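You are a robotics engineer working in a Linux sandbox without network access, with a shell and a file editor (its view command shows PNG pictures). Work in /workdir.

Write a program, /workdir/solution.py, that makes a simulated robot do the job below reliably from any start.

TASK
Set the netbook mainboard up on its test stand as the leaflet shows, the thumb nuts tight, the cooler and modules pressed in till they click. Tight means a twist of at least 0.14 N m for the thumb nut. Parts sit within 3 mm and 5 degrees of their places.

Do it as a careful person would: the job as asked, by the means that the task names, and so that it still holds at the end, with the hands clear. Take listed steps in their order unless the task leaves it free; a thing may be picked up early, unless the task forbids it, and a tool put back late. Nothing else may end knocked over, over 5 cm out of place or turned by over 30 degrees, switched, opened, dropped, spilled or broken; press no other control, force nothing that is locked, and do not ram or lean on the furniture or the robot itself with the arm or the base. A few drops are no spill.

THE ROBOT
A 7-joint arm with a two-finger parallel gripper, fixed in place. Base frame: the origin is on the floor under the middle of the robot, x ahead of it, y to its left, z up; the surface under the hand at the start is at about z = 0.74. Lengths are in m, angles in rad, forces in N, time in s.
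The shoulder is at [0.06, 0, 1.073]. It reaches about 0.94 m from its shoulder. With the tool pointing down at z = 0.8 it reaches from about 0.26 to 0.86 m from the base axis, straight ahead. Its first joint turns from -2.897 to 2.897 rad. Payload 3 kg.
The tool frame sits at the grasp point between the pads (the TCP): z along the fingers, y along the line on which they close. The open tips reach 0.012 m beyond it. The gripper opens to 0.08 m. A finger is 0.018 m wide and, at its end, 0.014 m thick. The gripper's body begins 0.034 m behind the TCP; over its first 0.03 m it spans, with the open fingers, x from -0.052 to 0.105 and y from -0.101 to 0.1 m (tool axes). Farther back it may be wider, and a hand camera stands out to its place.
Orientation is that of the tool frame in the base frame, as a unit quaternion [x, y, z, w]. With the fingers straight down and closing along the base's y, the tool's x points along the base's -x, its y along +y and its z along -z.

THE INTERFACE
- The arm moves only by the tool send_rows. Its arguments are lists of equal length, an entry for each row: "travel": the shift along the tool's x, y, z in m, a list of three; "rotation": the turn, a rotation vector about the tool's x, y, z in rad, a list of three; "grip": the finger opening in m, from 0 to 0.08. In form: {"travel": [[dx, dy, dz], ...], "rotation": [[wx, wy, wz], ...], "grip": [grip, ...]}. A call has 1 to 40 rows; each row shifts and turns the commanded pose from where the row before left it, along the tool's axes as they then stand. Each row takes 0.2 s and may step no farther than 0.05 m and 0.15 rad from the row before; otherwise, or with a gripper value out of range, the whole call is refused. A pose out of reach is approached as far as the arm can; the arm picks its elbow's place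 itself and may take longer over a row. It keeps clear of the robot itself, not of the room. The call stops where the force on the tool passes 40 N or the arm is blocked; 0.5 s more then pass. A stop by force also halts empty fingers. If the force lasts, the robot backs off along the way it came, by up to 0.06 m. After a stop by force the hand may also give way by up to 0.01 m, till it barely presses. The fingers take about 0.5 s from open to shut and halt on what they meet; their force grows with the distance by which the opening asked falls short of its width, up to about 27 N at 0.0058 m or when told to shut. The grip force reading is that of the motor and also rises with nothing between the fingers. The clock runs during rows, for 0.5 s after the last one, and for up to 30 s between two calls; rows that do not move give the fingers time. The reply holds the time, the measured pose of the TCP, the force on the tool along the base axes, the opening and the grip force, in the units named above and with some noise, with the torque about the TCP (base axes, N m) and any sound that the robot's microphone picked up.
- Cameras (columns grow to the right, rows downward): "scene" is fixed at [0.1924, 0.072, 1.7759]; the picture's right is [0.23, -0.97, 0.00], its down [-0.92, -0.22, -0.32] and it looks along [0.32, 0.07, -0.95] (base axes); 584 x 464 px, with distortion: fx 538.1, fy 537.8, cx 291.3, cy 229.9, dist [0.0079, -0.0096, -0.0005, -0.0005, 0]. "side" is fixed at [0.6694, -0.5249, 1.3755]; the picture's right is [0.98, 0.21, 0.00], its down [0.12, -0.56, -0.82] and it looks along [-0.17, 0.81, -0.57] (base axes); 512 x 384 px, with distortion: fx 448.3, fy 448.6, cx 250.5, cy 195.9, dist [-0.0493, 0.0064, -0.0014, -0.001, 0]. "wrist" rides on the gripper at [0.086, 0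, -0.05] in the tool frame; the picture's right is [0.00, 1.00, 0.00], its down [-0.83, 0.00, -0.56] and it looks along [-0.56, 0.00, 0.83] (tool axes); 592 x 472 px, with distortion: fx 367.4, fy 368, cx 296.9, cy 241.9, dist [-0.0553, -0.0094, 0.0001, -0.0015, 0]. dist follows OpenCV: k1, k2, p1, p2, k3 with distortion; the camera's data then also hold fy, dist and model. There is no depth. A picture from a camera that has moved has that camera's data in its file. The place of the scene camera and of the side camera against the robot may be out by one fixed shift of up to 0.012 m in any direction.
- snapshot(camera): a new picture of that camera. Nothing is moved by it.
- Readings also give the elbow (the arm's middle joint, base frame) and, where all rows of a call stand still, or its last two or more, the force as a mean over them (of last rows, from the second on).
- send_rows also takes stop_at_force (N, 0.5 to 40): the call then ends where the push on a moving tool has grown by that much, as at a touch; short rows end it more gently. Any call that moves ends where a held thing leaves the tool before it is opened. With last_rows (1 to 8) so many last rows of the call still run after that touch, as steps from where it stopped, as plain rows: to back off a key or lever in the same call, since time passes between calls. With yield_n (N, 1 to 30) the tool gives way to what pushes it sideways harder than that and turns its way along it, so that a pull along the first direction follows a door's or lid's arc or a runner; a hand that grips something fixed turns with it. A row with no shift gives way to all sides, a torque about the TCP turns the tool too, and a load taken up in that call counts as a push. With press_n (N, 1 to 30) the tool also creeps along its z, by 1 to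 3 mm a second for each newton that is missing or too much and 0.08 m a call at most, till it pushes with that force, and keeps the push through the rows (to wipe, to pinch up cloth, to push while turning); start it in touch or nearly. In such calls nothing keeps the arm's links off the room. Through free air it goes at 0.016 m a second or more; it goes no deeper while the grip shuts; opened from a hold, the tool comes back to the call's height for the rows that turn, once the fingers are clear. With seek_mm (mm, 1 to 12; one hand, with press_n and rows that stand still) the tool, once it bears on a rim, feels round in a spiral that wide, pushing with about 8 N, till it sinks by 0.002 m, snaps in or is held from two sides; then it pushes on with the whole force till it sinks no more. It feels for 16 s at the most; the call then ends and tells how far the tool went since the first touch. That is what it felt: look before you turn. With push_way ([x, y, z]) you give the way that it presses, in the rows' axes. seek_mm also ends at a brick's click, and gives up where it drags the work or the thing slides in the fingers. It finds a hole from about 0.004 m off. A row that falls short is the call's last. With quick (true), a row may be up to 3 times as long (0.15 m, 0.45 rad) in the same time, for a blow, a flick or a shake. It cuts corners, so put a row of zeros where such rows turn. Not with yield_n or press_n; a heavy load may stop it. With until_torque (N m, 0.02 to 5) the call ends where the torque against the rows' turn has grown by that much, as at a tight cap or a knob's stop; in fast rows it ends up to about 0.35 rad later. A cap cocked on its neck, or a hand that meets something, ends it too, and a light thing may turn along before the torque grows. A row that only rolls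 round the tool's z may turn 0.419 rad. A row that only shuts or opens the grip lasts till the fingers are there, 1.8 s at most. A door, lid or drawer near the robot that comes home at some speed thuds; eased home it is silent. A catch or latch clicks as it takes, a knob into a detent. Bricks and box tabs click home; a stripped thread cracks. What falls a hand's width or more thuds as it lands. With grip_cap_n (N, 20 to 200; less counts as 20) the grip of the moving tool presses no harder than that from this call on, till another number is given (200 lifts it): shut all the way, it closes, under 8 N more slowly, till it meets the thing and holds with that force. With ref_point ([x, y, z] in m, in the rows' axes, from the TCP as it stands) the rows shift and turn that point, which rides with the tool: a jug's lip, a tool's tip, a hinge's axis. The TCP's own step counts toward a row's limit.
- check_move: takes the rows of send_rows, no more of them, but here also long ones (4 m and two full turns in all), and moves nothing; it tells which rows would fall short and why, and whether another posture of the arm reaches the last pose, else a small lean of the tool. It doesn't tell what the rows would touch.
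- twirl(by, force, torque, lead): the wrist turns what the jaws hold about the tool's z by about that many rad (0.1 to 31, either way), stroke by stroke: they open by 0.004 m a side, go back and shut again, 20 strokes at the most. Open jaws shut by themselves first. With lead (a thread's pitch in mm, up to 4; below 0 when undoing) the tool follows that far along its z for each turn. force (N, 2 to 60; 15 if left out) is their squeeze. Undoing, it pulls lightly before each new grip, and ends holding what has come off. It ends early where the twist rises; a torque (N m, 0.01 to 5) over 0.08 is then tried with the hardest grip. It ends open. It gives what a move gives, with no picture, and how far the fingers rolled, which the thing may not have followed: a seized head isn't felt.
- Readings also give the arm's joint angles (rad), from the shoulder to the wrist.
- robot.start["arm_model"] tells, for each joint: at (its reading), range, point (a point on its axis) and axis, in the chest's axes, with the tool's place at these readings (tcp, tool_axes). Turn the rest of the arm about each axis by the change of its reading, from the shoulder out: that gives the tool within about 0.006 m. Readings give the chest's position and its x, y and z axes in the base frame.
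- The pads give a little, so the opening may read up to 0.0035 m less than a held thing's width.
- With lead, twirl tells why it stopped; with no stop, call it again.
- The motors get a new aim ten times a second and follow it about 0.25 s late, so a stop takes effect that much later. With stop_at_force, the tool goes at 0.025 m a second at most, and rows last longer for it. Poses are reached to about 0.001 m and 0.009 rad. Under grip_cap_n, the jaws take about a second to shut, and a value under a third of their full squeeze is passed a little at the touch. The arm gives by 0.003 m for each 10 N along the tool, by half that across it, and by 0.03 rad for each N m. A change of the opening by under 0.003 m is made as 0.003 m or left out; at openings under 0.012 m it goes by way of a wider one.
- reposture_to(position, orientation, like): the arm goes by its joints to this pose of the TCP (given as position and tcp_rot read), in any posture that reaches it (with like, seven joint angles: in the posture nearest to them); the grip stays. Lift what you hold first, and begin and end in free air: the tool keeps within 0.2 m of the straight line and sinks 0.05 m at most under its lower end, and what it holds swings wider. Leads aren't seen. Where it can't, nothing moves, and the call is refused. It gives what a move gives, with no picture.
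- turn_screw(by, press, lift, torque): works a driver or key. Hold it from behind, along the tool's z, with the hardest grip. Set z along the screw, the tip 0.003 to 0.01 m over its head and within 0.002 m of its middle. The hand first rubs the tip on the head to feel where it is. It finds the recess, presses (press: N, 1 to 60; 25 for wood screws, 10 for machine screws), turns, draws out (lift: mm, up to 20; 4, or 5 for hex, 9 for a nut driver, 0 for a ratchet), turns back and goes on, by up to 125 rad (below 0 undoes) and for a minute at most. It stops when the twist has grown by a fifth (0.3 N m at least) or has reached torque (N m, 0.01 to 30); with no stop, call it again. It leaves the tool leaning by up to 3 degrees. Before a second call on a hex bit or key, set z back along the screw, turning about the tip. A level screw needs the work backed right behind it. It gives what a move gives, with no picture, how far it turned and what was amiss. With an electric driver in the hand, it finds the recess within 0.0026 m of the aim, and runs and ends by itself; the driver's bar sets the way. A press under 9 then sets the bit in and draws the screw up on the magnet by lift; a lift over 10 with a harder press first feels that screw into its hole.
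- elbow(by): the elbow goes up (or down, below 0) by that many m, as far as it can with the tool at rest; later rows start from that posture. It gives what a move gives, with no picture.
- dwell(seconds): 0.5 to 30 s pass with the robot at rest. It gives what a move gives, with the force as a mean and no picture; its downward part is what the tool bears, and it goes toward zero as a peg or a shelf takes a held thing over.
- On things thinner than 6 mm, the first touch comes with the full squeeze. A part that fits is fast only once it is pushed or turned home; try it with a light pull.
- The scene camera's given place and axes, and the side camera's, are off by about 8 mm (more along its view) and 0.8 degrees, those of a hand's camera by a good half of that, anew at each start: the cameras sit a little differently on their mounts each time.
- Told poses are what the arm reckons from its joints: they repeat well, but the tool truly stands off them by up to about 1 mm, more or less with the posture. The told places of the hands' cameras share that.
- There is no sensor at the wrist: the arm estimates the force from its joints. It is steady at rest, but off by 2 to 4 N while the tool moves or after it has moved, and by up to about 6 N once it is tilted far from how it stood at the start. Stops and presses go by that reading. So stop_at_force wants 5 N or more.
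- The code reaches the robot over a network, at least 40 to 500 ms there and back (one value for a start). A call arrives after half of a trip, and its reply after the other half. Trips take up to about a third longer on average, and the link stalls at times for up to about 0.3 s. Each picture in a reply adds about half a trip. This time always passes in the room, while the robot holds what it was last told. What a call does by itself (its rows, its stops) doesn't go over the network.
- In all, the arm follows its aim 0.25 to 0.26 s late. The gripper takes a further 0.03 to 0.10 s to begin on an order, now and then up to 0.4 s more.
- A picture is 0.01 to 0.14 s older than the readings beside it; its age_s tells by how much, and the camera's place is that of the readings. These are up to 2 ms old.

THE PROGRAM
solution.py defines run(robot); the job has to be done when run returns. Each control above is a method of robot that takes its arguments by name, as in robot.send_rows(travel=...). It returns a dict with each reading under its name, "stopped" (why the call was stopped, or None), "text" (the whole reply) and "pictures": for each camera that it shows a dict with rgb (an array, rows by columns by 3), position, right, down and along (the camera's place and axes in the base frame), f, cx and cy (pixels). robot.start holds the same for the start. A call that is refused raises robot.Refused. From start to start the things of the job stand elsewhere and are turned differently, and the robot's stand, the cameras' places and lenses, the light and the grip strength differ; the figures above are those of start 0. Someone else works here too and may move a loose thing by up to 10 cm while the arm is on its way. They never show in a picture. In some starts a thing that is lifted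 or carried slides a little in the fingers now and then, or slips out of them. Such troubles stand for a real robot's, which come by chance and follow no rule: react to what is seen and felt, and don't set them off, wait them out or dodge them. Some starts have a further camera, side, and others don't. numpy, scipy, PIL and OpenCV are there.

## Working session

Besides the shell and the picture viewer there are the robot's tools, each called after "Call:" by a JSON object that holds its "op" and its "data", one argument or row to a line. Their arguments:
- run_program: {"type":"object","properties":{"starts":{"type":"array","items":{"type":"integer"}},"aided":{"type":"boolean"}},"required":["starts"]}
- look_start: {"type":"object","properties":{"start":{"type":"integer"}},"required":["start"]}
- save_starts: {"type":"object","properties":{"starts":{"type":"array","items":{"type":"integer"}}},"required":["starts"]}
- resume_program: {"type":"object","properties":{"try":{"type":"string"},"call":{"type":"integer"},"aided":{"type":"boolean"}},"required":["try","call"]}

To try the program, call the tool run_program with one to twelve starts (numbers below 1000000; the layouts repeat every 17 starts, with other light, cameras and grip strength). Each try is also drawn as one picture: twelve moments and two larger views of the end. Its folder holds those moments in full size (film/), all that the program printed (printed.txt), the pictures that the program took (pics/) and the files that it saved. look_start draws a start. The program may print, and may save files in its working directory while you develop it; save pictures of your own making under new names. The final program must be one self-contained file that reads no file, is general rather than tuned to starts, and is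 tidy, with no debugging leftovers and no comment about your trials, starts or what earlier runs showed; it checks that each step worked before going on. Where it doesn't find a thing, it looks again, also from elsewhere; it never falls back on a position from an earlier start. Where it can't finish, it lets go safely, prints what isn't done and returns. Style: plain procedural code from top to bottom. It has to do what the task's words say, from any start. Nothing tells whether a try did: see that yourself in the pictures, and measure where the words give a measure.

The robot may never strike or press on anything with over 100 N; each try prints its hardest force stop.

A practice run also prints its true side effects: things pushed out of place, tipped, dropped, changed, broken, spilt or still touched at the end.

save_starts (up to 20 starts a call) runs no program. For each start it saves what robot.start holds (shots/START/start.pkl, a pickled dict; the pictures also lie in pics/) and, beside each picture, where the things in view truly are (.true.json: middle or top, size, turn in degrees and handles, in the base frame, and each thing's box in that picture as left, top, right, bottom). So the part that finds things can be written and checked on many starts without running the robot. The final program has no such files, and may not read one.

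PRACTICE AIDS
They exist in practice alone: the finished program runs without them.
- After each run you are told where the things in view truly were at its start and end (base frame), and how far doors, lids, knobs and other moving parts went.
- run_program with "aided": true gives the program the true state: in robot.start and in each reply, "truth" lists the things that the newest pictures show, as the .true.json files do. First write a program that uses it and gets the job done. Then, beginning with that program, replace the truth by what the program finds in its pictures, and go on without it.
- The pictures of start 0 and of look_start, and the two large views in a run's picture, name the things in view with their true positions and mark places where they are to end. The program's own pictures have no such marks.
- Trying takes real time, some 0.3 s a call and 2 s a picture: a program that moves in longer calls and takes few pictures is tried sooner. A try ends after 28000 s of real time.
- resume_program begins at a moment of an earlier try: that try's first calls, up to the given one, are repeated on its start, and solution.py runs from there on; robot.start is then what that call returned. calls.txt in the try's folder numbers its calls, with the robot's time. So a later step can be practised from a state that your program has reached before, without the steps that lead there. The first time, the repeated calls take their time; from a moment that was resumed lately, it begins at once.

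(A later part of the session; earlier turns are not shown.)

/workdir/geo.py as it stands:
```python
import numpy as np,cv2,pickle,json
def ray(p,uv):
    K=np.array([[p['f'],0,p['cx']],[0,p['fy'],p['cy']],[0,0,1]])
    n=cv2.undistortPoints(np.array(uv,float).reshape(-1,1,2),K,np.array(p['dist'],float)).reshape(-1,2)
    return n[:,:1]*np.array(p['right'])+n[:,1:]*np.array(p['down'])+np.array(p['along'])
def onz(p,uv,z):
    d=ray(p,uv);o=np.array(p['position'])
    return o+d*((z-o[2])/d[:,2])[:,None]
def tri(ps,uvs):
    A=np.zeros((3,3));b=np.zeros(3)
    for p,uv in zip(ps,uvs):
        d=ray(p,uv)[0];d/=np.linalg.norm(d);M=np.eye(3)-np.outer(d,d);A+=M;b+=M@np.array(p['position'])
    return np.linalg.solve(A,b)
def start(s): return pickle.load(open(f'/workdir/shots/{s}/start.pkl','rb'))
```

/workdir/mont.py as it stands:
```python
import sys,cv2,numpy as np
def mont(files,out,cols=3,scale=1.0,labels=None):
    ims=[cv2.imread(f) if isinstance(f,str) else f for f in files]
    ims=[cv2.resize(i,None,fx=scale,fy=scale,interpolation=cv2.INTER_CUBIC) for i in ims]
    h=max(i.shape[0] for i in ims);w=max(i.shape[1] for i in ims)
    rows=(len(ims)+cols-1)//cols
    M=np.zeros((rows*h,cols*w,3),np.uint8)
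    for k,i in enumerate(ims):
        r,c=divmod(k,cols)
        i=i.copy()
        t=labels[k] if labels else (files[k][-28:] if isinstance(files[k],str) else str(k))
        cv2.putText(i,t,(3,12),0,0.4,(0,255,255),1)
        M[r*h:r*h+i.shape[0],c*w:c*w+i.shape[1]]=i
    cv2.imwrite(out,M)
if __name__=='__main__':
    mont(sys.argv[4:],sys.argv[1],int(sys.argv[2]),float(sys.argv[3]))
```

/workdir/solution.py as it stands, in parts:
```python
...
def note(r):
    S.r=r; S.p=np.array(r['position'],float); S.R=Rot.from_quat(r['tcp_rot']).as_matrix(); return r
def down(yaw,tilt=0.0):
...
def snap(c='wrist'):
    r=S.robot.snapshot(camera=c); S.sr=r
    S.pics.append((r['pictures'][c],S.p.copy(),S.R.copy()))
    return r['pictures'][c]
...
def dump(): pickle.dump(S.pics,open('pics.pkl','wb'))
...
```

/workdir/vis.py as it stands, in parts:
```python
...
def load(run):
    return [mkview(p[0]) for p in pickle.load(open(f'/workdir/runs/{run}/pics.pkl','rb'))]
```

View /workdir/tmp/a.png

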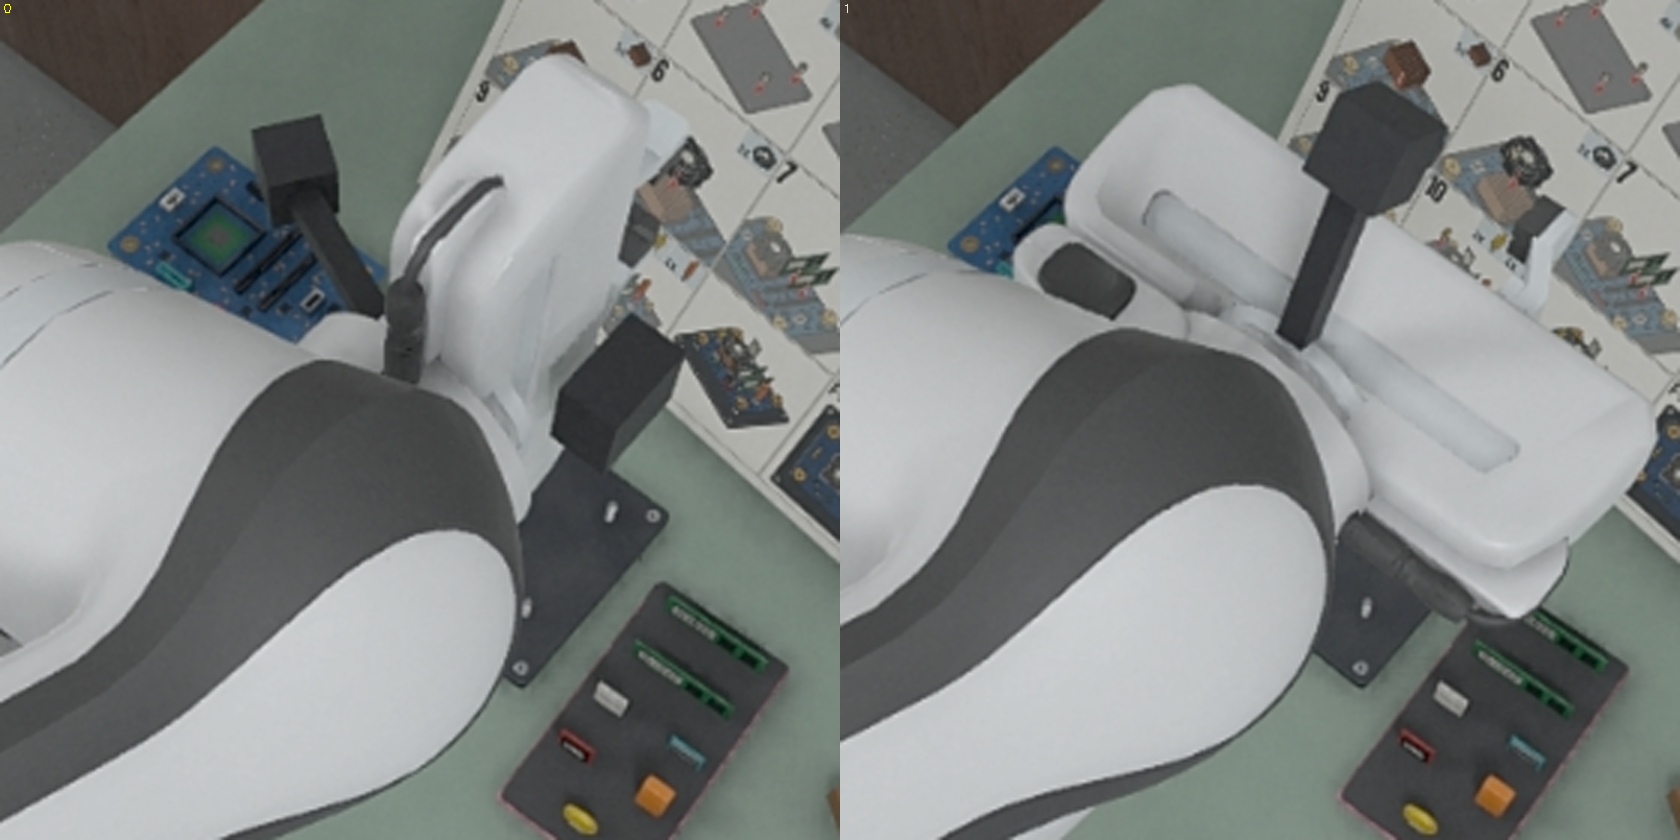

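```bash
cd /workdir
mkdir -p src && cat > src/a_base.py <<'E'
"""Sets the netbook mainboard up on its test stand. Lengths are in mm, angles in rad."""
from types import SimpleNamespace

import cv2
import numpy as np
from numpy import pi
from numpy.linalg import inv, norm
from scipy.optimize import least_squares
from scipy.spatial.transform import Rotation

UP = np.array([0.0, 0.0, 1.0])
SHOULDER = np.array([60.0, 0.0, 1073.0])
TABLE_HEIGHT = 740.0
PLATE_HEIGHT = 8.0

job = SimpleNamespace()


class Trouble(Exception):
    """A step did not work out."""


# ---------------------------------------------------------------- geometry

def frame(x=0.0, y=0.0, z=0.0, yaw=0.0, pitch=0.0, roll=0.0):
    pose = np.eye(4)
    pose[:3, :3] = Rotation.from_euler("ZYX", [yaw, pitch, roll]).as_matrix()
    pose[:3, 3] = x, y, z
    return pose


def offset(values):
    """A pose from a shift and a rotation vector."""
    pose = np.eye(4)
    pose[:3, :3] = Rotation.from_rotvec(values[3:]).as_matrix()
    pose[:3, 3] = values[:3]
    return pose


def difference(start, end):
    """The shift and rotation vector that lead from one pose to another, in the first one's axes."""
    step = inv(start) @ end
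    return np.r_[step[:3, 3], Rotation.from_matrix(step[:3, :3]).as_rotvec()]


def shifted(pose, shift):
    pose = pose.copy()
    pose[:3, 3] += shift
    return pose


def apply(pose, points):
    return np.asarray(points, float) @ pose[:3, :3].T + pose[:3, 3]


def unit(vector):
    return vector / (norm(vector, axis=-1, keepdims=True) + 1e-12)


def wrap(angle, middle=0.0):
    return (angle - middle + pi) % (2 * pi) - pi + middle


def heading(pose):
    """The yaw of a part or of the hand, read from its y axis."""
    return np.arctan2(-pose[0, 1], pose[1, 1])


def bearing(point):
    return np.arctan2(point[1] - SHOULDER[1], point[0] - SHOULDER[0])


def hand_pose(point, yaw, tilt=0.0):
    """Fingers down and the camera looking along yaw; a positive tilt lowers the camera."""
    return frame(*point, yaw=yaw, pitch=pi - tilt)


def box(x, y, width, depth, bottom, top):
    return np.array([[x + i * width / 2, y + j * depth / 2, z]
                     for z in (bottom, top) for i, j in ((-1, -1), (1, -1), (1, 1), (-1, 1))], float)


def cylinder(x, y, radius, bottom, top):
    angles = np.arange(24) * pi / 12
    return np.array([[x + radius * np.cos(a), y + radius * np.sin(a), z]
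                     for z in (bottom, top) for a in angles])


E
cat > src/b_arm.py <<'E'
# ---------------------------------------------------------------- moving the arm

def note(reply):
    job.reading = reply
    job.tool = offset(np.r_[1000 * np.array(reply["position"]), Rotation.from_quat(reply["tcp_rot"]).as_rotvec()])
    job.gap = 1000 * reply["finger_gap"]
    job.clicked = job.clicked or bool(reply.get("heard"))


def send(poses, loaded=False, **options):
    """Runs the tool through the poses, one to a row. Tells whether it got through unstopped."""
    for first in range(0, len(poses), 40):
        batch = poses[first:first + 40]
        rows = np.array([difference(a, b) for a, b in zip([job.aim] + batch, batch)])
        note(job.robot.send_rows(travel=(rows[:, :3] / 1000).tolist(), rotation=rows[:, 3:].tolist(),
                                 grip=[job.opening / 1000] * len(rows), **options))
        job.aim = batch[-1]
        if job.reading["stopped"]:
            job.aim = job.tool
            return False
    if not loaded:
        # The joints stick a little, so one reading corrects the commanded pose only in part.
        error = difference(job.aim, job.tool)
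        job.aim = job.aim @ offset(error * (1.0 if norm(error[:3]) > 2.5 else 0.25))
    return True


def line(start, goal, step):
    change = difference(start, goal)
    count = int(max(norm(change[:3]) / step, norm(change[3:]) / 0.13)) + 1
    return [start @ offset(change * (k + 1) / count) for k in range(count)]


def move(goal, step=30.0, **options):
    return send(line(job.aim, goal, step), **options)


def set_fingers(opening):
    job.opening = opening
    send([job.aim], loaded=True)


def comfort(pose):
    """How far the joints stay from their limits with the elbow upright; below 0 is out of reach."""
    axis = pose[:3, 2]
    flange = pose[:3, 3] - 207 * axis - SHOULDER
    outward = unit(flange * [1, 1, 0])
    link = unit(outward - axis * (outward @ axis))
    for _ in range(4):
        wrist = flange - 88 * link
        span = norm(wrist)
        outward = unit(wrist * [1, 1, 0])
        bend = np.arccos(np.clip((392.8 ** 2 + span ** 2 - 326.6 ** 2) / (2 * 392.8 * span), -1, 1))
        dip = np.arctan2(-wrist[2], wrist @ outward) + bend + 0.2116
        forearm = outward * np.cos(dip) - UP * np.sin(dip)
        link = unit(forearm - axis * (forearm @ axis))
        link = link if link @ outward > 0 else -link
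    roll = np.arccos(np.clip(np.cross(link, axis) @ np.cross(UP, outward), -1, 1))
    pitch = np.arctan2(forearm @ link, forearm @ axis)
    spin = wrap(np.arctan2(link @ pose[:3, 1], -link @ pose[:3, 0]), -0.785)
    return min((716 - span) / 60, (span - 222) / 60, 0.9 - roll, pitch + 0.35, spin + 3.58, 1.98 - spin)


def stance(pose):
    """A hand pose as place, lean and spin, of which the spin follows the last joint."""
    lean = np.cross(-UP, pose[:3, 2])
    lean = unit(lean) * np.arcsin(min(norm(lean), 1.0))
    yaw = heading(offset(np.r_[0, 0, 0, -lean]) @ pose)
    return np.r_[pose[:3, 3], lean, wrap(yaw - bearing(pose[:3, 3]), 0.785)]


def sweep(start, goal):
    """Poses along a line that keeps off the robot's base and turns the hand the way its joint allows."""
    first, last = stance(start), stance(goal)
    nearest = min(340, norm((first[:3] - SHOULDER)[:2]), norm((last[:3] - SHOULDER)[:2]))
    turn = abs(last[6] - first[6]) + abs(wrap(bearing(last) - bearing(first))) + norm(last[3:6] - first[3:6])
    count = int(max(norm(last[:3] - first[:3]) / 40, turn / 0.13)) + 1
    poses = [start]
    for k in range(1, count + 1):
        now = first + (last - first) * k / count
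        radial = (now[:3] - SHOULDER) * [1, 1, 0]
        point = now[:3] + unit(radial) * max(0, nearest - norm(radial))
        pose = offset(np.r_[point, now[3:6]]) @ hand_pose((0, 0, 0), now[6] + bearing(point))
        poses += line(poses[-1], pose, 48)
    return poses[1:]


E
cat > src/c_see.py <<'E'
# ---------------------------------------------------------------- pictures

def make_view(picture):
    axes = np.c_[picture["right"], picture["down"], picture["along"]]
    told = offset(np.r_[1000 * np.array(picture["position"]), Rotation.from_matrix(axes).as_rotvec()])
    image = picture["rgb"].astype(np.float32)
    return SimpleNamespace(image=image, told=told, pose=told, dist=picture.get("dist", np.zeros(5)),
                           focal=np.array([picture["f"], picture.get("fy", picture["f"])]),
                           centre=np.array([picture["cx"], picture["cy"]]),
                           free=np.ones(image.shape[:2], np.float32), edges=edge_map(image))


def edge_map(image):
    """Edges of any contrast as unit vectors at twice their angle, so that their sign drops out."""
    smooth = cv2.GaussianBlur(np.sqrt(image + 4), (0, 0), 0.7)
    dx, dy = cv2.Scharr(smooth, -1, 1, 0), cv2.Scharr(smooth, -1, 0, 1)
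    energy = (dx * dx + dy * dy).sum(2)
    scale = cv2.blur(cv2.dilate(energy, np.ones((5, 5))), (3, 3)) + 8 * np.median(energy) + 1e-3
    return np.dstack([(dx * dx - dy * dy).sum(2) / scale, 2 * (dx * dy).sum(2) / scale])


def project(view, points):
    local = apply(inv(view.pose), points)
    depth = np.maximum(local[..., 2], 1.0)
    x, y = local[..., 0] / depth, local[..., 1] / depth
    k1, k2, p1, p2, _ = view.dist
    r = np.minimum(x * x + y * y, 2.0)
    gain = 1 + r * (k1 + r * k2)
    return np.stack([x * gain + 2 * p1 * x * y + p2 * (r + 2 * x * x),
                     y * gain + 2 * p2 * x * y + p1 * (r + 2 * y * y)], -1) * view.focal + view.centre


def sample(image, pixels):
    return cv2.remap(image, pixels.astype(np.float32), None, cv2.INTER_LINEAR)


def look():
    """A picture of the hand's camera, with the fingers masked out."""
    view = make_view(job.robot.snapshot(camera="wrist")["pictures"]["wrist"])
    view.pose = view.told @ job.eye
    for side in (-1, 1):
        finger = [[x, side * (job.gap / 2 + y), z] for x in (-11, 11)
                  for y, z in ((-0.5, 13.5), (16, 13.5), (29, -20), (29, -40), (-0.5, -40))]
        pixels = project(view, apply(job.tool, finger)).astype(np.int32)
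        cv2.fillConvexPoly(view.free, cv2.convexHull(pixels), 0)
    view.free = cv2.erode(view.free, np.ones((3, 3)), borderValue=0)
    return view


def grid(pose, width, depth, step):
    """Points on the xy plane of a pose; rows run along its y."""
    x, y = np.meshgrid(np.arange(-width / 2, width / 2 + step / 2, step),
                       np.arange(-depth / 2, depth / 2 + step / 2, step))
    return apply(pose, np.dstack([x, y, 0 * x]))


def best_rectangle(feature, step, width, depth):
    """Where a map is high within a rectangle and low around it: score, row and column, turn."""
    reach = int((np.hypot(width, depth) / 2 + 16) / step)
    y, x = np.mgrid[-reach:reach + 1, -reach:reach + 1] * step
    found = []
    for turn in np.radians(np.arange(0, 180, 3)):
        outside = np.maximum(abs(x * np.cos(turn) + y * np.sin(turn)) - width / 2,
                             abs(y * np.cos(turn) - x * np.sin(turn)) - depth / 2)
        inner, rim = outside < 0, (outside > 0) & (outside < 16)
        scores = cv2.filter2D(feature, -1, (inner / inner.sum() - rim / rim.sum()).astype(np.float32))
        found.append((scores.max(), np.unravel_index(scores.argmax(), scores.shape), turn))
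    return max(found)


E
cat > src/d_stand.py <<'E'
# ---------------------------------------------------------------- the stand and the camera's mount

SCREWS = np.array([[x, y, 0.0] for x in (-86, 86) for y in (-66, 66)])


def guess_stand(view, around):
    """The darkest plate of the stand's size in a picture."""
    points = grid(frame(around[0], around[1], TABLE_HEIGHT + 5), 1000, 1000, 4)
    pixels = project(view, points)
    seen = sample(view.free, pixels) > 0.99
    light = np.log(sample(view.image.mean(2), pixels) + 8)
    dark, plain = np.percentile(light[seen], [3, 60])
    darkness = np.where(seen, np.clip((plain - light) / (plain - dark), 0, 1), 0.4).astype(np.float32)
    _, cell, turn = best_rectangle(darkness, 4, 189, 149)
    return frame(*points[cell][:2], TABLE_HEIGHT + PLATE_HEIGHT, turn)


def find_screws(view, stand, reach):
    """Pairs of a screw of the stand and its pixel."""
    y, x = np.mgrid[-28:29, -28:29] * 0.2
    ring = cv2.GaussianBlur(((np.hypot(x, y) < 4.1) & (np.hypot(x, y) > 1.3)).astype(np.float32), (0, 0), 2.5)
    found = []
    for screw in SCREWS:
        points = grid(stand @ frame(*screw), 2 * reach + 12, 2 * reach + 12, 0.2)
        pixels = project(view, points)
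        scores = cv2.matchTemplate(sample(view.image.mean(2), pixels), ring, cv2.TM_CCOEFF_NORMED)
        scores *= cv2.erode(sample(view.free, pixels), np.ones((45, 45)))[28:-28, 28:-28]
        if scores.max() > 0.75:
            found.append((screw, pixels[28:-28, 28:-28][np.unravel_index(scores.argmax(), scores.shape)]))
    return found


def adjust(views, reach):
    """Fits the stand's pose and the camera's seat on its mount to the screws; gives their errors in pixels."""
    seen = [(view, screw, pixel) for view in views for screw, pixel in find_screws(view, job.stand, reach)]
    level = TABLE_HEIGHT + PLATE_HEIGHT

    def errors(values):
        job.eye, job.stand = offset(values[:6]), frame(*values[6:])
        for view in views:
            view.pose = view.told @ job.eye
        misses = [project(view, apply(job.stand, screw)) - pixel for view, screw, pixel in seen]
        return np.concatenate(misses + [values[:6] / [20, 20, 20, 0.04, 0.04, 0.04], [(values[8] - level) / 2]])

    start = np.r_[difference(np.eye(4), job.eye), job.stand[:3, 3], heading(job.stand)]
    scale = [1, 1, 1, 0.005, 0.005, 0.005, 1, 1, 1, 0.005]
    for spread in (3.0, 0.4):
        start = least_squares(errors, start, x_scale=scale, loss="cauchy", f_scale=spread).x
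    return norm(errors(start)[:2 * len(seen)].reshape(-1, 2), axis=1)


def find_stand():
    scene = make_view(job.robot.start["pictures"]["scene"])
    vantages = [guess_stand(scene, (550, 150))[:3, 3]]
    vantages += [SHOULDER + [520 * np.cos(a), 520 * np.sin(a), 0] for a in (0.6, 0.0, 1.2, -0.6, -1.2)]
    for point in vantages:
        for _ in range(2):
            radius = np.clip(norm((point - SHOULDER)[:2]) - 100, 360, 700)
            yaw = bearing(point)
            travel(hand_pose(SHOULDER + [radius * np.cos(yaw), radius * np.sin(yaw), -20], yaw))
            view = look()
            job.stand, job.eye = guess_stand(view, point), np.eye(4)
            point = job.stand[:3, 3]
            if (adjust([view], 12) < 1.5).sum() >= 3:
                lettering = [sample(view.image, project(view, grid(job.stand @ frame(y=y), 100, 8, 1))).mean()
                             for y in (-64, 64)]
                job.stand = job.stand @ frame(yaw=pi * (lettering[1] > lettering[0]))
                return view
    raise Trouble("the test stand was not found")


def calibrate(first_view):
    """Looks at the stand's screws from all round and at several heights and leans."""
    views = [first_view]
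    middle = job.stand[:3, 3]
    yaws = [wrap(heading(job.stand) + k * pi / 2 - bearing(middle), 0.785) for k in range(4)]
    for yaw in np.clip(sorted(yaws), -1.75, 3.3) + bearing(middle):
        ahead = np.array([np.cos(yaw), np.sin(yaw), 0])
        for height, back, tilt in ((165, 25, 0.0), (115, 15, 0.0), (150, -10, 0.4), (130, 70, -0.3)):
            pose = hand_pose(middle + height * UP - back * ahead, yaw, tilt)
            facing = abs(np.cos(yaw - heading(job.stand))) < 0.7
            if comfort(pose) > 0.05 and (tilt == 0 or facing):
                travel(pose)
                views.append(look())
                adjust(views, 14 if len(views) < 5 else 4) if len(views) < 6 else None
    misses = adjust(views, 4)
    if (misses < 1.0).sum() < 16:
        raise Trouble("the hand's camera could not be calibrated on the stand")
    return views, misses


E
cat > src/z_run.py <<'E'
def travel(goal):
    height = max(job.aim[2, 3], goal[2, 3])
    if height > job.aim[2, 3] + 1:
        move(shifted(job.aim, UP * (height - job.aim[2, 3])))
    above = shifted(goal, UP * (height - goal[2, 3]))
    send(sweep(job.aim, above) + line(above, goal, 30))


def run(robot):
    job.robot, job.clicked, job.opening, job.eye = robot, False, 80.0, np.eye(4)
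    note(robot.start)
    job.aim = job.tool
    view = find_stand()
    print('stand0', job.stand[:3, 3].round(1), np.degrees(heading(job.stand)).round(2))
    views, misses = calibrate(view)
    print('stand', job.stand[:3, 3].round(2), np.degrees(heading(job.stand)).round(2), (difference(np.eye(4), job.eye) * [1, 1, 1, 1e3, 1e3, 1e3]).round(1), len(views), len(misses), np.median(misses).round(2), misses.max().round(1))
    for x, y in ((0, 110), (-260, 110), (-260, -130), (0, -130), (260, -130), (260, 110)):
        target = apply(job.stand, (x, y, 0))
        for turn in (0, 0.5, -0.5, 1, -1, 1.5, -1.5, 2, -2, 3):
            yaw = heading(job.stand) + pi / 2 + turn
            pose = hand_pose(target + [-85 * np.cos(yaw), -85 * np.sin(yaw), 262], yaw)
            if comfort(pose) > 0.15:
                travel(pose)
                look()
                break
    travel(hand_pose(job.stand[:3, 3] + 40 * UP, bearing(job.stand[:3, 3])))
    set_fingers(0)
    move(shifted(job.aim, -20 * UP))
    move(shifted(job.aim, -12 * UP), 1, stop_at_force=6)
    print('touch', (job.tool[2, 3] - job.stand[2, 3]).round(2))
    move(shifted(job.aim, 80 * UP))
E
cat > dev.py <<'E'


# ---- development tail
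import pickle as _pk, os as _os, traceback as _tb
np.set_printoptions(precision=2, suppress=True, linewidth=200)
_RESUME = None


def _pack(r):
    r = dict(r)
    if r.get('pictures'):
        r['pictures'] = {c: dict(p, rgb=cv2.imencode('.png', p['rgb'])[1]) for c, p in r['pictures'].items()}
    return r


def _unpack(r):
    r = dict(r)
    if r.get('pictures'):
        r['pictures'] = {c: dict(p, rgb=cv2.imdecode(p['rgb'], 1)) for c, p in r['pictures'].items()}
    return r


class _End(BaseException):
    pass


class _Log:
    def __init__(self, robot, old=None, upto=0):
        self.r, self.old, self.upto = robot, old, upto
        self.start = _unpack(old[0][2]) if old else robot.start
        self.log = [('start', {}, _pack(self.start))]
        self.Refused = robot.Refused if robot else RuntimeError

    def __getattr__(self, name):
        def call(**kw):
            n = len(self.log)
            if self.old and n <= self.upto:
                if n >= len(self.old) or self.old[n][0] != name:
                    raise _End('replay diverged at call %d' % n)
                self.log.append(self.old[n])
                return _unpack(self.old[n][2])
            if self.r is None:
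                raise _End('end of log')
            r = getattr(self.r, name)(**kw)
            self.log.append((name, kw, _pack(r)))
            return r
        return call


_run = run


def run(robot):
    old = _pk.load(open('/workdir/runs/%s/log.pkl' % _RESUME[0], 'rb')) if _RESUME else None
    log = _Log(robot, old, _RESUME[1] if _RESUME else 0)
    try:
        _run(log)
    except BaseException:
        print(_tb.format_exc()[-700:])
    finally:
        _pk.dump(log.log, open('log.pkl', 'wb'))
E
cat > build <<'E'
#!/bin/bash
# ./build [final | RUN CALL]
cd /workdir; cat src/*.py > prog.py
if [ "$1" = final ]; then grep -v '# dbg$' prog.py > solution.py; else cat prog.py dev.py > solution.py; fi
if [ -n "$2" ]; then sed -i "s/^_RESUME = None/_RESUME = ('$1', $2)/" solution.py; fi
cat prog.py dev.py > devprog.py
python3 -m py_compile solution.py
E
chmod +x build; ./build; python3 -c "
import devprog as P, geo, numpy as np, time
for s in range(17):
    d=geo.start(s);t=time.time()
    g=P.guess_stand(P.make_view(d['pictures']['scene']),(550,150));print(s,g[:2,3],round(np.degrees(P.heading(g))),end=' | ')
print(time.time()-t)
for p in ((350,245,753),(199.8,418.9,1079.5),(287,-4,754),(850,0,754),(860,0,754)): print(P.comfort(P.hand_pose(p,0)))
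"
```

```text
0 [474. 306.] 135 | 1 [706. 114.] 51 | 2 [774. 174.] 48 | 3 [518. 338.] 135 | 4 [454. 326.] 135 | 5 [538. 290.] 135 | 6 [546. 378.] 135 | 7 [642. 374.] 135 | 8 [498. 398.] 135 | 9 [598. 354.] 135 | 10 [522. 402.] 135 | 11 [542. 450.] 135 | 12 [654. 338.] 135 | 13 [554. 382.] 135 | 14 [474. 290.] 135 | 15 [502. -26.] 90 | 16 [634. 218.] 48 | 0.1572413444519043
0.40221680882418875
0.7313122655384698
-0.7244142575542355
0.08536116741043429
-0.07925265896072915
```

```bash
cd /workdir && python3 - <<'E'
s=open('src/d_stand.py').read()
s=s.replace("""    dark, plain = np.percentile(light[seen], [3, 60])
    darkness = np.where(seen, np.clip((plain - light) / (plain - dark), 0, 1), 0.4).astype(np.float32)
""","""    darkness = np.where(seen, np.clip(2 * (np.percentile(light[seen], 60) - light), 0, 1), 0.4).astype(np.float32)
""")
open('src/d_stand.py','w').write(s)
E
./build; time python3 -c "
import devprog as P, geo, numpy as np, time
for s in range(17):
    d=geo.start(s);t=time.time()
    g=P.guess_stand(P.make_view(d['pictures']['scene']),(550,150));print(s,g[:2,3],round(np.degrees(P.heading(g))),end=' | ')
"
```

```text
0 [474. 306.] 135 | 1 [378. 458.] 138 | 2 [774. 174.] 48 | 3 [518. 338.] 135 | 4 [630. 154.] 42 | 5 [542. 290.] 135 | 6 [546. 374.] 135 | 7 [638. 374.] 135 | 8 [662. 266.] 51 | 9 [602. 354.] 135 | 10 [526. 406.] 138 | 11 [542. 450.] 135 | 12 [654. 338.] 135 | 13 [422. 554.] 132 | 14 [282. 482.] 138 | 15 [538. 198.] 90 | 16 [334. 518.] 132 | real	0m2.982s
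user	0m3.010s
sys	0m0.111s
```

```bash
cd /workdir && cat > t1.py <<'E'
import devprog as P, geo, numpy as np, cv2
from devprog import *
TR=[(476,308),(528,272),(596,336),(520,340),(456,328),(540,292),(548,376),(640,372),(496,396),(600,352),(524,404),(544,452),(656,336),(552,380),(476,288),(504,-24),(492,344)]
from mont import mont
for var in range(3):
  out=[];ims=[]
  for s in range(17):
    view=P.make_view(geo.start(s)['pictures']['scene'])
    points = grid(frame(550,150,745), 1000, 1000, 4);pixels = project(view, points);seen = sample(view.free, pixels) > 0.99
    c=np.log(cv2.GaussianBlur(sample(view.image,pixels),(0,0),1)+8);light=c.mean(2)
    g=c[...,1]-(c[...,0]+c[...,2])/2
    tab=seen&(g>np.percentile(g[seen],75))
    ref=np.median(c[tab],0)
    if var==0: f=np.clip(3*(np.percentile(light[seen],80)-light),0,1)
    if var==1: f=np.clip(3*(ref.mean()-light),0,1)
    if var==2: f=np.clip(4*(ref.mean()-light),0,1)*np.clip(14*(np.median(g[tab])-g),0,1)
    f=np.where(seen,f,.4).astype(np.float32)
    sc,cell,turn=best_rectangle(f,4,189,149)
    out.append('%d:%.0f/%.2f'%(s,np.hypot(*(points[cell][:2]-TR[s])),sc))
  print(*out)
E
python3 t1.py
```

```text
0:227/0.61 1:241/0.67 2:35/0.46 3:208/0.56 4:243/0.43 5:35/0.45 6:354/0.51 7:235/0.54 8:213/0.55 9:365/0.64 10:211/0.53 11:428/0.62 12:224/0.64 13:220/0.49 14:274/0.59 15:455/0.51 16:232/0.55
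0:226/0.71 1:239/0.76 2:243/0.67 3:199/0.60 4:235/0.64 5:3/0.62 6:227/0.70 7:247/0.57 8:216/0.68 9:368/0.64 10:207/0.63 11:426/0.67 12:224/0.70 13:218/0.63 14:272/0.71 15:225/0.76 16:235/0.64
0:3/0.85 1:3/0.81 2:3/0.75 3:3/0.82 4:6/0.86 5:3/0.86 6:3/0.86 7:3/0.81 8:3/0.66 9:3/0.83 10:3/0.78 11:3/0.87 12:3/0.83 13:3/0.78 14:3/0.79 15:3/0.81 16:10/0.76
```

```bash
cd /workdir && python3 -c "
import geo,numpy as np
from devprog import *
v=make_view(geo.start(0)['pictures']['scene'])
for p in ((476,308,748),(400,150,740),(296,436,764),(600,142,750),(450,200,740)): print(sample(v.image,project(v,grid(frame(*p),30,30,2))).mean((0,1)))
points = grid(frame(550,150,745), 1000, 1000, 4);pixels = project(v, points)
c=np.log(sample(v.image,pixels)+8);seen=sample(v.free,pixels)>.99;print(np.exp(np.percentile(c.mean(2)[seen],[3,8,30,60,80]))-8)
"
```

```text
[32.93 34.96 39.14]
[100.61 115.82 106.55]
[25.82 39.12 57.29]
[30.49 32.36 34.19]
[ 91.54 104.83  97.08]
[ 32.49  40.5   81.11  94.31 113.43]
```

```bash
cd /workdir && python3 - <<'E'
s=open('src/d_stand.py').read()
a=s.index('def guess_stand');b=s.index('def find_screws')
s=s[:a]+'''def guess_stand(view, around):
    """The dark, colourless patch of a picture that is most like the stand's plate."""
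    points = grid(frame(around[0], around[1], TABLE_HEIGHT + 5), 1000, 1000, 4)
    pixels = project(view, points)
    seen = sample(view.free, pixels) > 0.99
    colour = np.log(sample(cv2.blur(view.image, (3, 3)), pixels) + 8)
    green = colour @ [-0.5, 1, -0.5]
    colour -= np.median(colour[seen & (green >= np.percentile(green[seen], 75))], axis=0)
    plate = np.clip(-4 * colour.mean(2), 0, 1) * np.clip(colour @ [7, -14, 7], 0, 1)
    _, cell, turn = best_rectangle(np.where(seen, plate, 0.4).astype(np.float32), 4, 189, 149)
    return frame(*points[cell][:2], TABLE_HEIGHT + PLATE_HEIGHT, turn)


'''+s[b:]
open('src/d_stand.py','w').write(s)
E
./build; python3 -c "
import devprog as P, geo, numpy as np, time
for s in range(17):
    d=geo.start(s);t=time.time()
    g=P.guess_stand(P.make_view(d['pictures']['scene']),(550,150));print(s,g[:2,3],round(np.degrees(P.heading(g))),end=' | ')
"
```

```text
0 [474. 306.] 135 | 1 [526. 274.] 135 | 2 [594. 334.] 135 | 3 [518. 342.] 135 | 4 [454. 322.] 135 | 5 [538. 290.] 135 | 6 [546. 374.] 135 | 7 [642. 374.] 135 | 8 [498. 398.] 135 | 9 [598. 354.] 135 | 10 [522. 402.] 135 | 11 [542. 450.] 135 | 12 [654. 338.] 135 | 13 [554. 382.] 135 | 14 [474. 286.] 135 | 15 [506. -26.] 90 | 16 [482. 342.] 135 | 
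```

Call:
{"op": "run_program", "data": {
  "starts": [17,21]
}}

```text
start 17: the program ran to its end; ended at 87 s after 50 calls; force stops 0; side effects: none; picture: runs/012_start17/film.png
truly, at the start (base frame, m): nylon spacer middle [0.455, 0.442, 0.746], turned -36.0 degrees; nylon spacer middle [0.324, 0.21, 0.746], turned -6.0 degrees; nylon spacer middle [0.439, 0.067, 0.746], turned -104.0 degrees; nylon spacer middle [0.639, 0.295, 0.746], turned -164.0 degrees; netbook mainboard middle [0.296, 0.436, 0.769], turned -11.0 degrees; thumb nut middle [0.387, 0.205, 0.746], turned 34.0 degrees; thumb nut middle [0.675, -0.025, 0.746], turned -30.0 degrees; thumb nut middle [0.258, 0.234, 0.746], turned -161.0 degrees; thumb nut middle [0.63, -0.039, 0.746], turned 70.0 degrees; copper heat sink middle [0.839, 0.192, 0.751], turned 75.0 degrees; clip-on fan middle [0.676, 0.065, 0.747], turned -149.0 degrees; memory module middle [0.64, 0.198, 0.759], turned -126.0 degrees; memory module middle [0.619, 0.168, 0.759], turned -126.0 degrees; drive card middle [0.577, 0.153, 0.765], turned -36.0 degrees; radio card middle [0.619, 0.123, 0.759], turned -36.0 degrees; fault code display middle [0.556, 0.124, 0.761], turned -36.0 degrees
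truly, at the end (base frame, m): nylon spacer middle [0.455, 0.442, 0.746], turned -36.0 degrees; nylon spacer middle [0.324, 0.21, 0.746], turned -6.0 degrees; nylon spacer middle [0.439, 0.067, 0.746], turned -104.0 degrees; nylon spacer middle [0.639, 0.295, 0.746], turned -164.0 degrees; netbook mainboard middle [0.296, 0.436, 0.769], turned -11.0 degrees; thumb nut middle [0.387, 0.205, 0.746], turned 34.0 degrees; thumb nut middle [0.675, -0.025, 0.746], turned -30.0 degrees; thumb nut middle [0.258, 0.234, 0.746], turned -161.0 degrees; thumb nut middle [0.63, -0.039, 0.746], turned 70.0 degrees; copper heat sink middle [0.839, 0.192, 0.751], turned 75.0 degrees; clip-on fan middle [0.676, 0.065, 0.747], turned -149.0 degrees; memory module middle [0.64, 0.198, 0.759], turned -126.0 degrees; memory module middle [0.619, 0.168, 0.759], turned -126.0 degrees; drive card middle [0.577, 0.153, 0.765], turned -36.0 degrees; radio card middle [0.619, 0.123, 0.759], turned -36.0 degrees; fault code display middle [0.556, 0.124, 0.761], turned -36.0 degrees
stand0 [492.3 306.5 748. ] -45.09
stand [487.58 303.33 748.64] -45.04 [ -1.2  -0.8 -11.6  -2.5   4.2   0.9] 13 48 0.29 0.6
touch 11.86

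start 21: the program ran to its end; ended at 80 s after 50 calls; force stops 0; side effects: none; picture: runs/012_start21/film.png
truly, at the start (base frame, m): nylon spacer middle [0.438, 0.524, 0.746], turned 52.0 degrees; nylon spacer middle [0.351, 0.257, 0.746], turned 128.0 degrees; nylon spacer middle [0.438, 0.105, 0.746], turned 4.0 degrees; nylon spacer middle [0.389, 0.245, 0.746], turned 16.0 degrees; netbook mainboard middle [0.262, 0.507, 0.769], turned -66.0 degrees; thumb nut middle [0.507, -0.017, 0.746], turned -144.0 degrees; thumb nut middle [0.541, 0.02, 0.746], turned -168.0 degrees; thumb nut middle [0.555, -0.034, 0.746], turned 174.0 degrees; thumb nut middle [0.536, 0.236, 0.746], turned 175.0 degrees; copper heat sink middle [0.51, 0.088, 0.751], turned -5.0 degrees; clip-on fan middle [0.379, 0.156, 0.747], turned -101.0 degrees; memory module middle [0.669, 0.22, 0.759], turned -137.0 degrees; memory module middle [0.643, 0.195, 0.759], turned -137.0 degrees; drive card middle [0.598, 0.189, 0.765], turned -47.0 degrees; radio card middle [0.634, 0.151, 0.759], turned -47.0 degrees; fault code display middle [0.572, 0.164, 0.761], turned -47.0 degrees
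truly, at the end (base frame, m): nylon spacer middle [0.438, 0.524, 0.746], turned 52.0 degrees; nylon spacer middle [0.351, 0.257, 0.746], turned 128.0 degrees; nylon spacer middle [0.438, 0.105, 0.746], turned 4.0 degrees; nylon spacer middle [0.389, 0.245, 0.746], turned 16.0 degrees; netbook mainboard middle [0.262, 0.507, 0.769], turned -66.0 degrees; thumb nut middle [0.507, -0.017, 0.746], turned -144.0 degrees; thumb nut middle [0.541, 0.02, 0.746], turned -168.0 degrees; thumb nut middle [0.555, -0.034, 0.746], turned 174.0 degrees; thumb nut middle [0.536, 0.236, 0.746], turned 175.0 degrees; copper heat sink middle [0.51, 0.088, 0.751], turned -5.0 degrees; clip-on fan middle [0.379, 0.156, 0.747], turned -101.0 degrees; memory module middle [0.669, 0.22, 0.759], turned -137.0 degrees; memory module middle [0.643, 0.195, 0.759], turned -137.0 degrees; drive card middle [0.598, 0.189, 0.765], turned -47.0 degrees; radio card middle [0.634, 0.151, 0.759], turned -47.0 degrees; fault code display middle [0.572, 0.164, 0.761], turned -47.0 degrees
stand0 [459.  340.7 748. ] -44.77
stand [452.57 339.1  748.3 ] -45.03 [ 2.9 -4.4 -4.6 -5.4  4.9  6.9] 13 47 0.27 0.7
touch 11.7
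```

```bash
cd /workdir && cat > rp.py <<'E'
"offline replay: P=rp.load(run) runs the program on the log until it diverges; P.VIEWS holds the views"
import pickle,sys,importlib,numpy as np,traceback
import devprog as P
def load(run,fn=None,upto=10**9,quiet=False):
    old=pickle.load(open(f'/workdir/runs/{run}/log.pkl','rb'))
    P.VIEWS=[]
    if not hasattr(P,'_look'): P._look=P.look
    def look(*a,**k):
        v=P._look(*a,**k);v.call=len(P.job.robot.log)-1;v.tool=P.job.tool;v.gap=P.job.gap;P.VIEWS.append(v);return v
    P.look=look
    log=P._Log(None,old,upto)
    if quiet: P.print=lambda *a,**k:None
    try: (fn or P._run)(log)
    except P._End as e:
        if not quiet: print(e)
    return P
if __name__=='__main__': load(sys.argv[1])
E
cat > t2.py <<'E'
import rp,sys,cv2,numpy as np
from devprog import *
from mont import mont
ims=[]
for run in sys.argv[1:]:
    P=rp.load(run,quiet=True);V=P.VIEWS[-6:]
    pts=grid(P.job.stand@frame(y=10,z=-2),840,600,1)
    tot=0;W=1e-9
    for v in V:
        px=project(v,pts);w=sample(v.free,px)*unit(v.pose[:3,3]-pts)[...,2]**10
        tot=tot+sample(v.image,px)*w[...,None];W=W+w
    ims.append(np.clip(tot/W[...,None],0,255).astype(np.uint8)[::-1,:,::-1].copy())
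mont(ims,'tmp/a.png',2,1)
E
python3 t2.py 012_start17 012_start21
```

```text
(no output)
```

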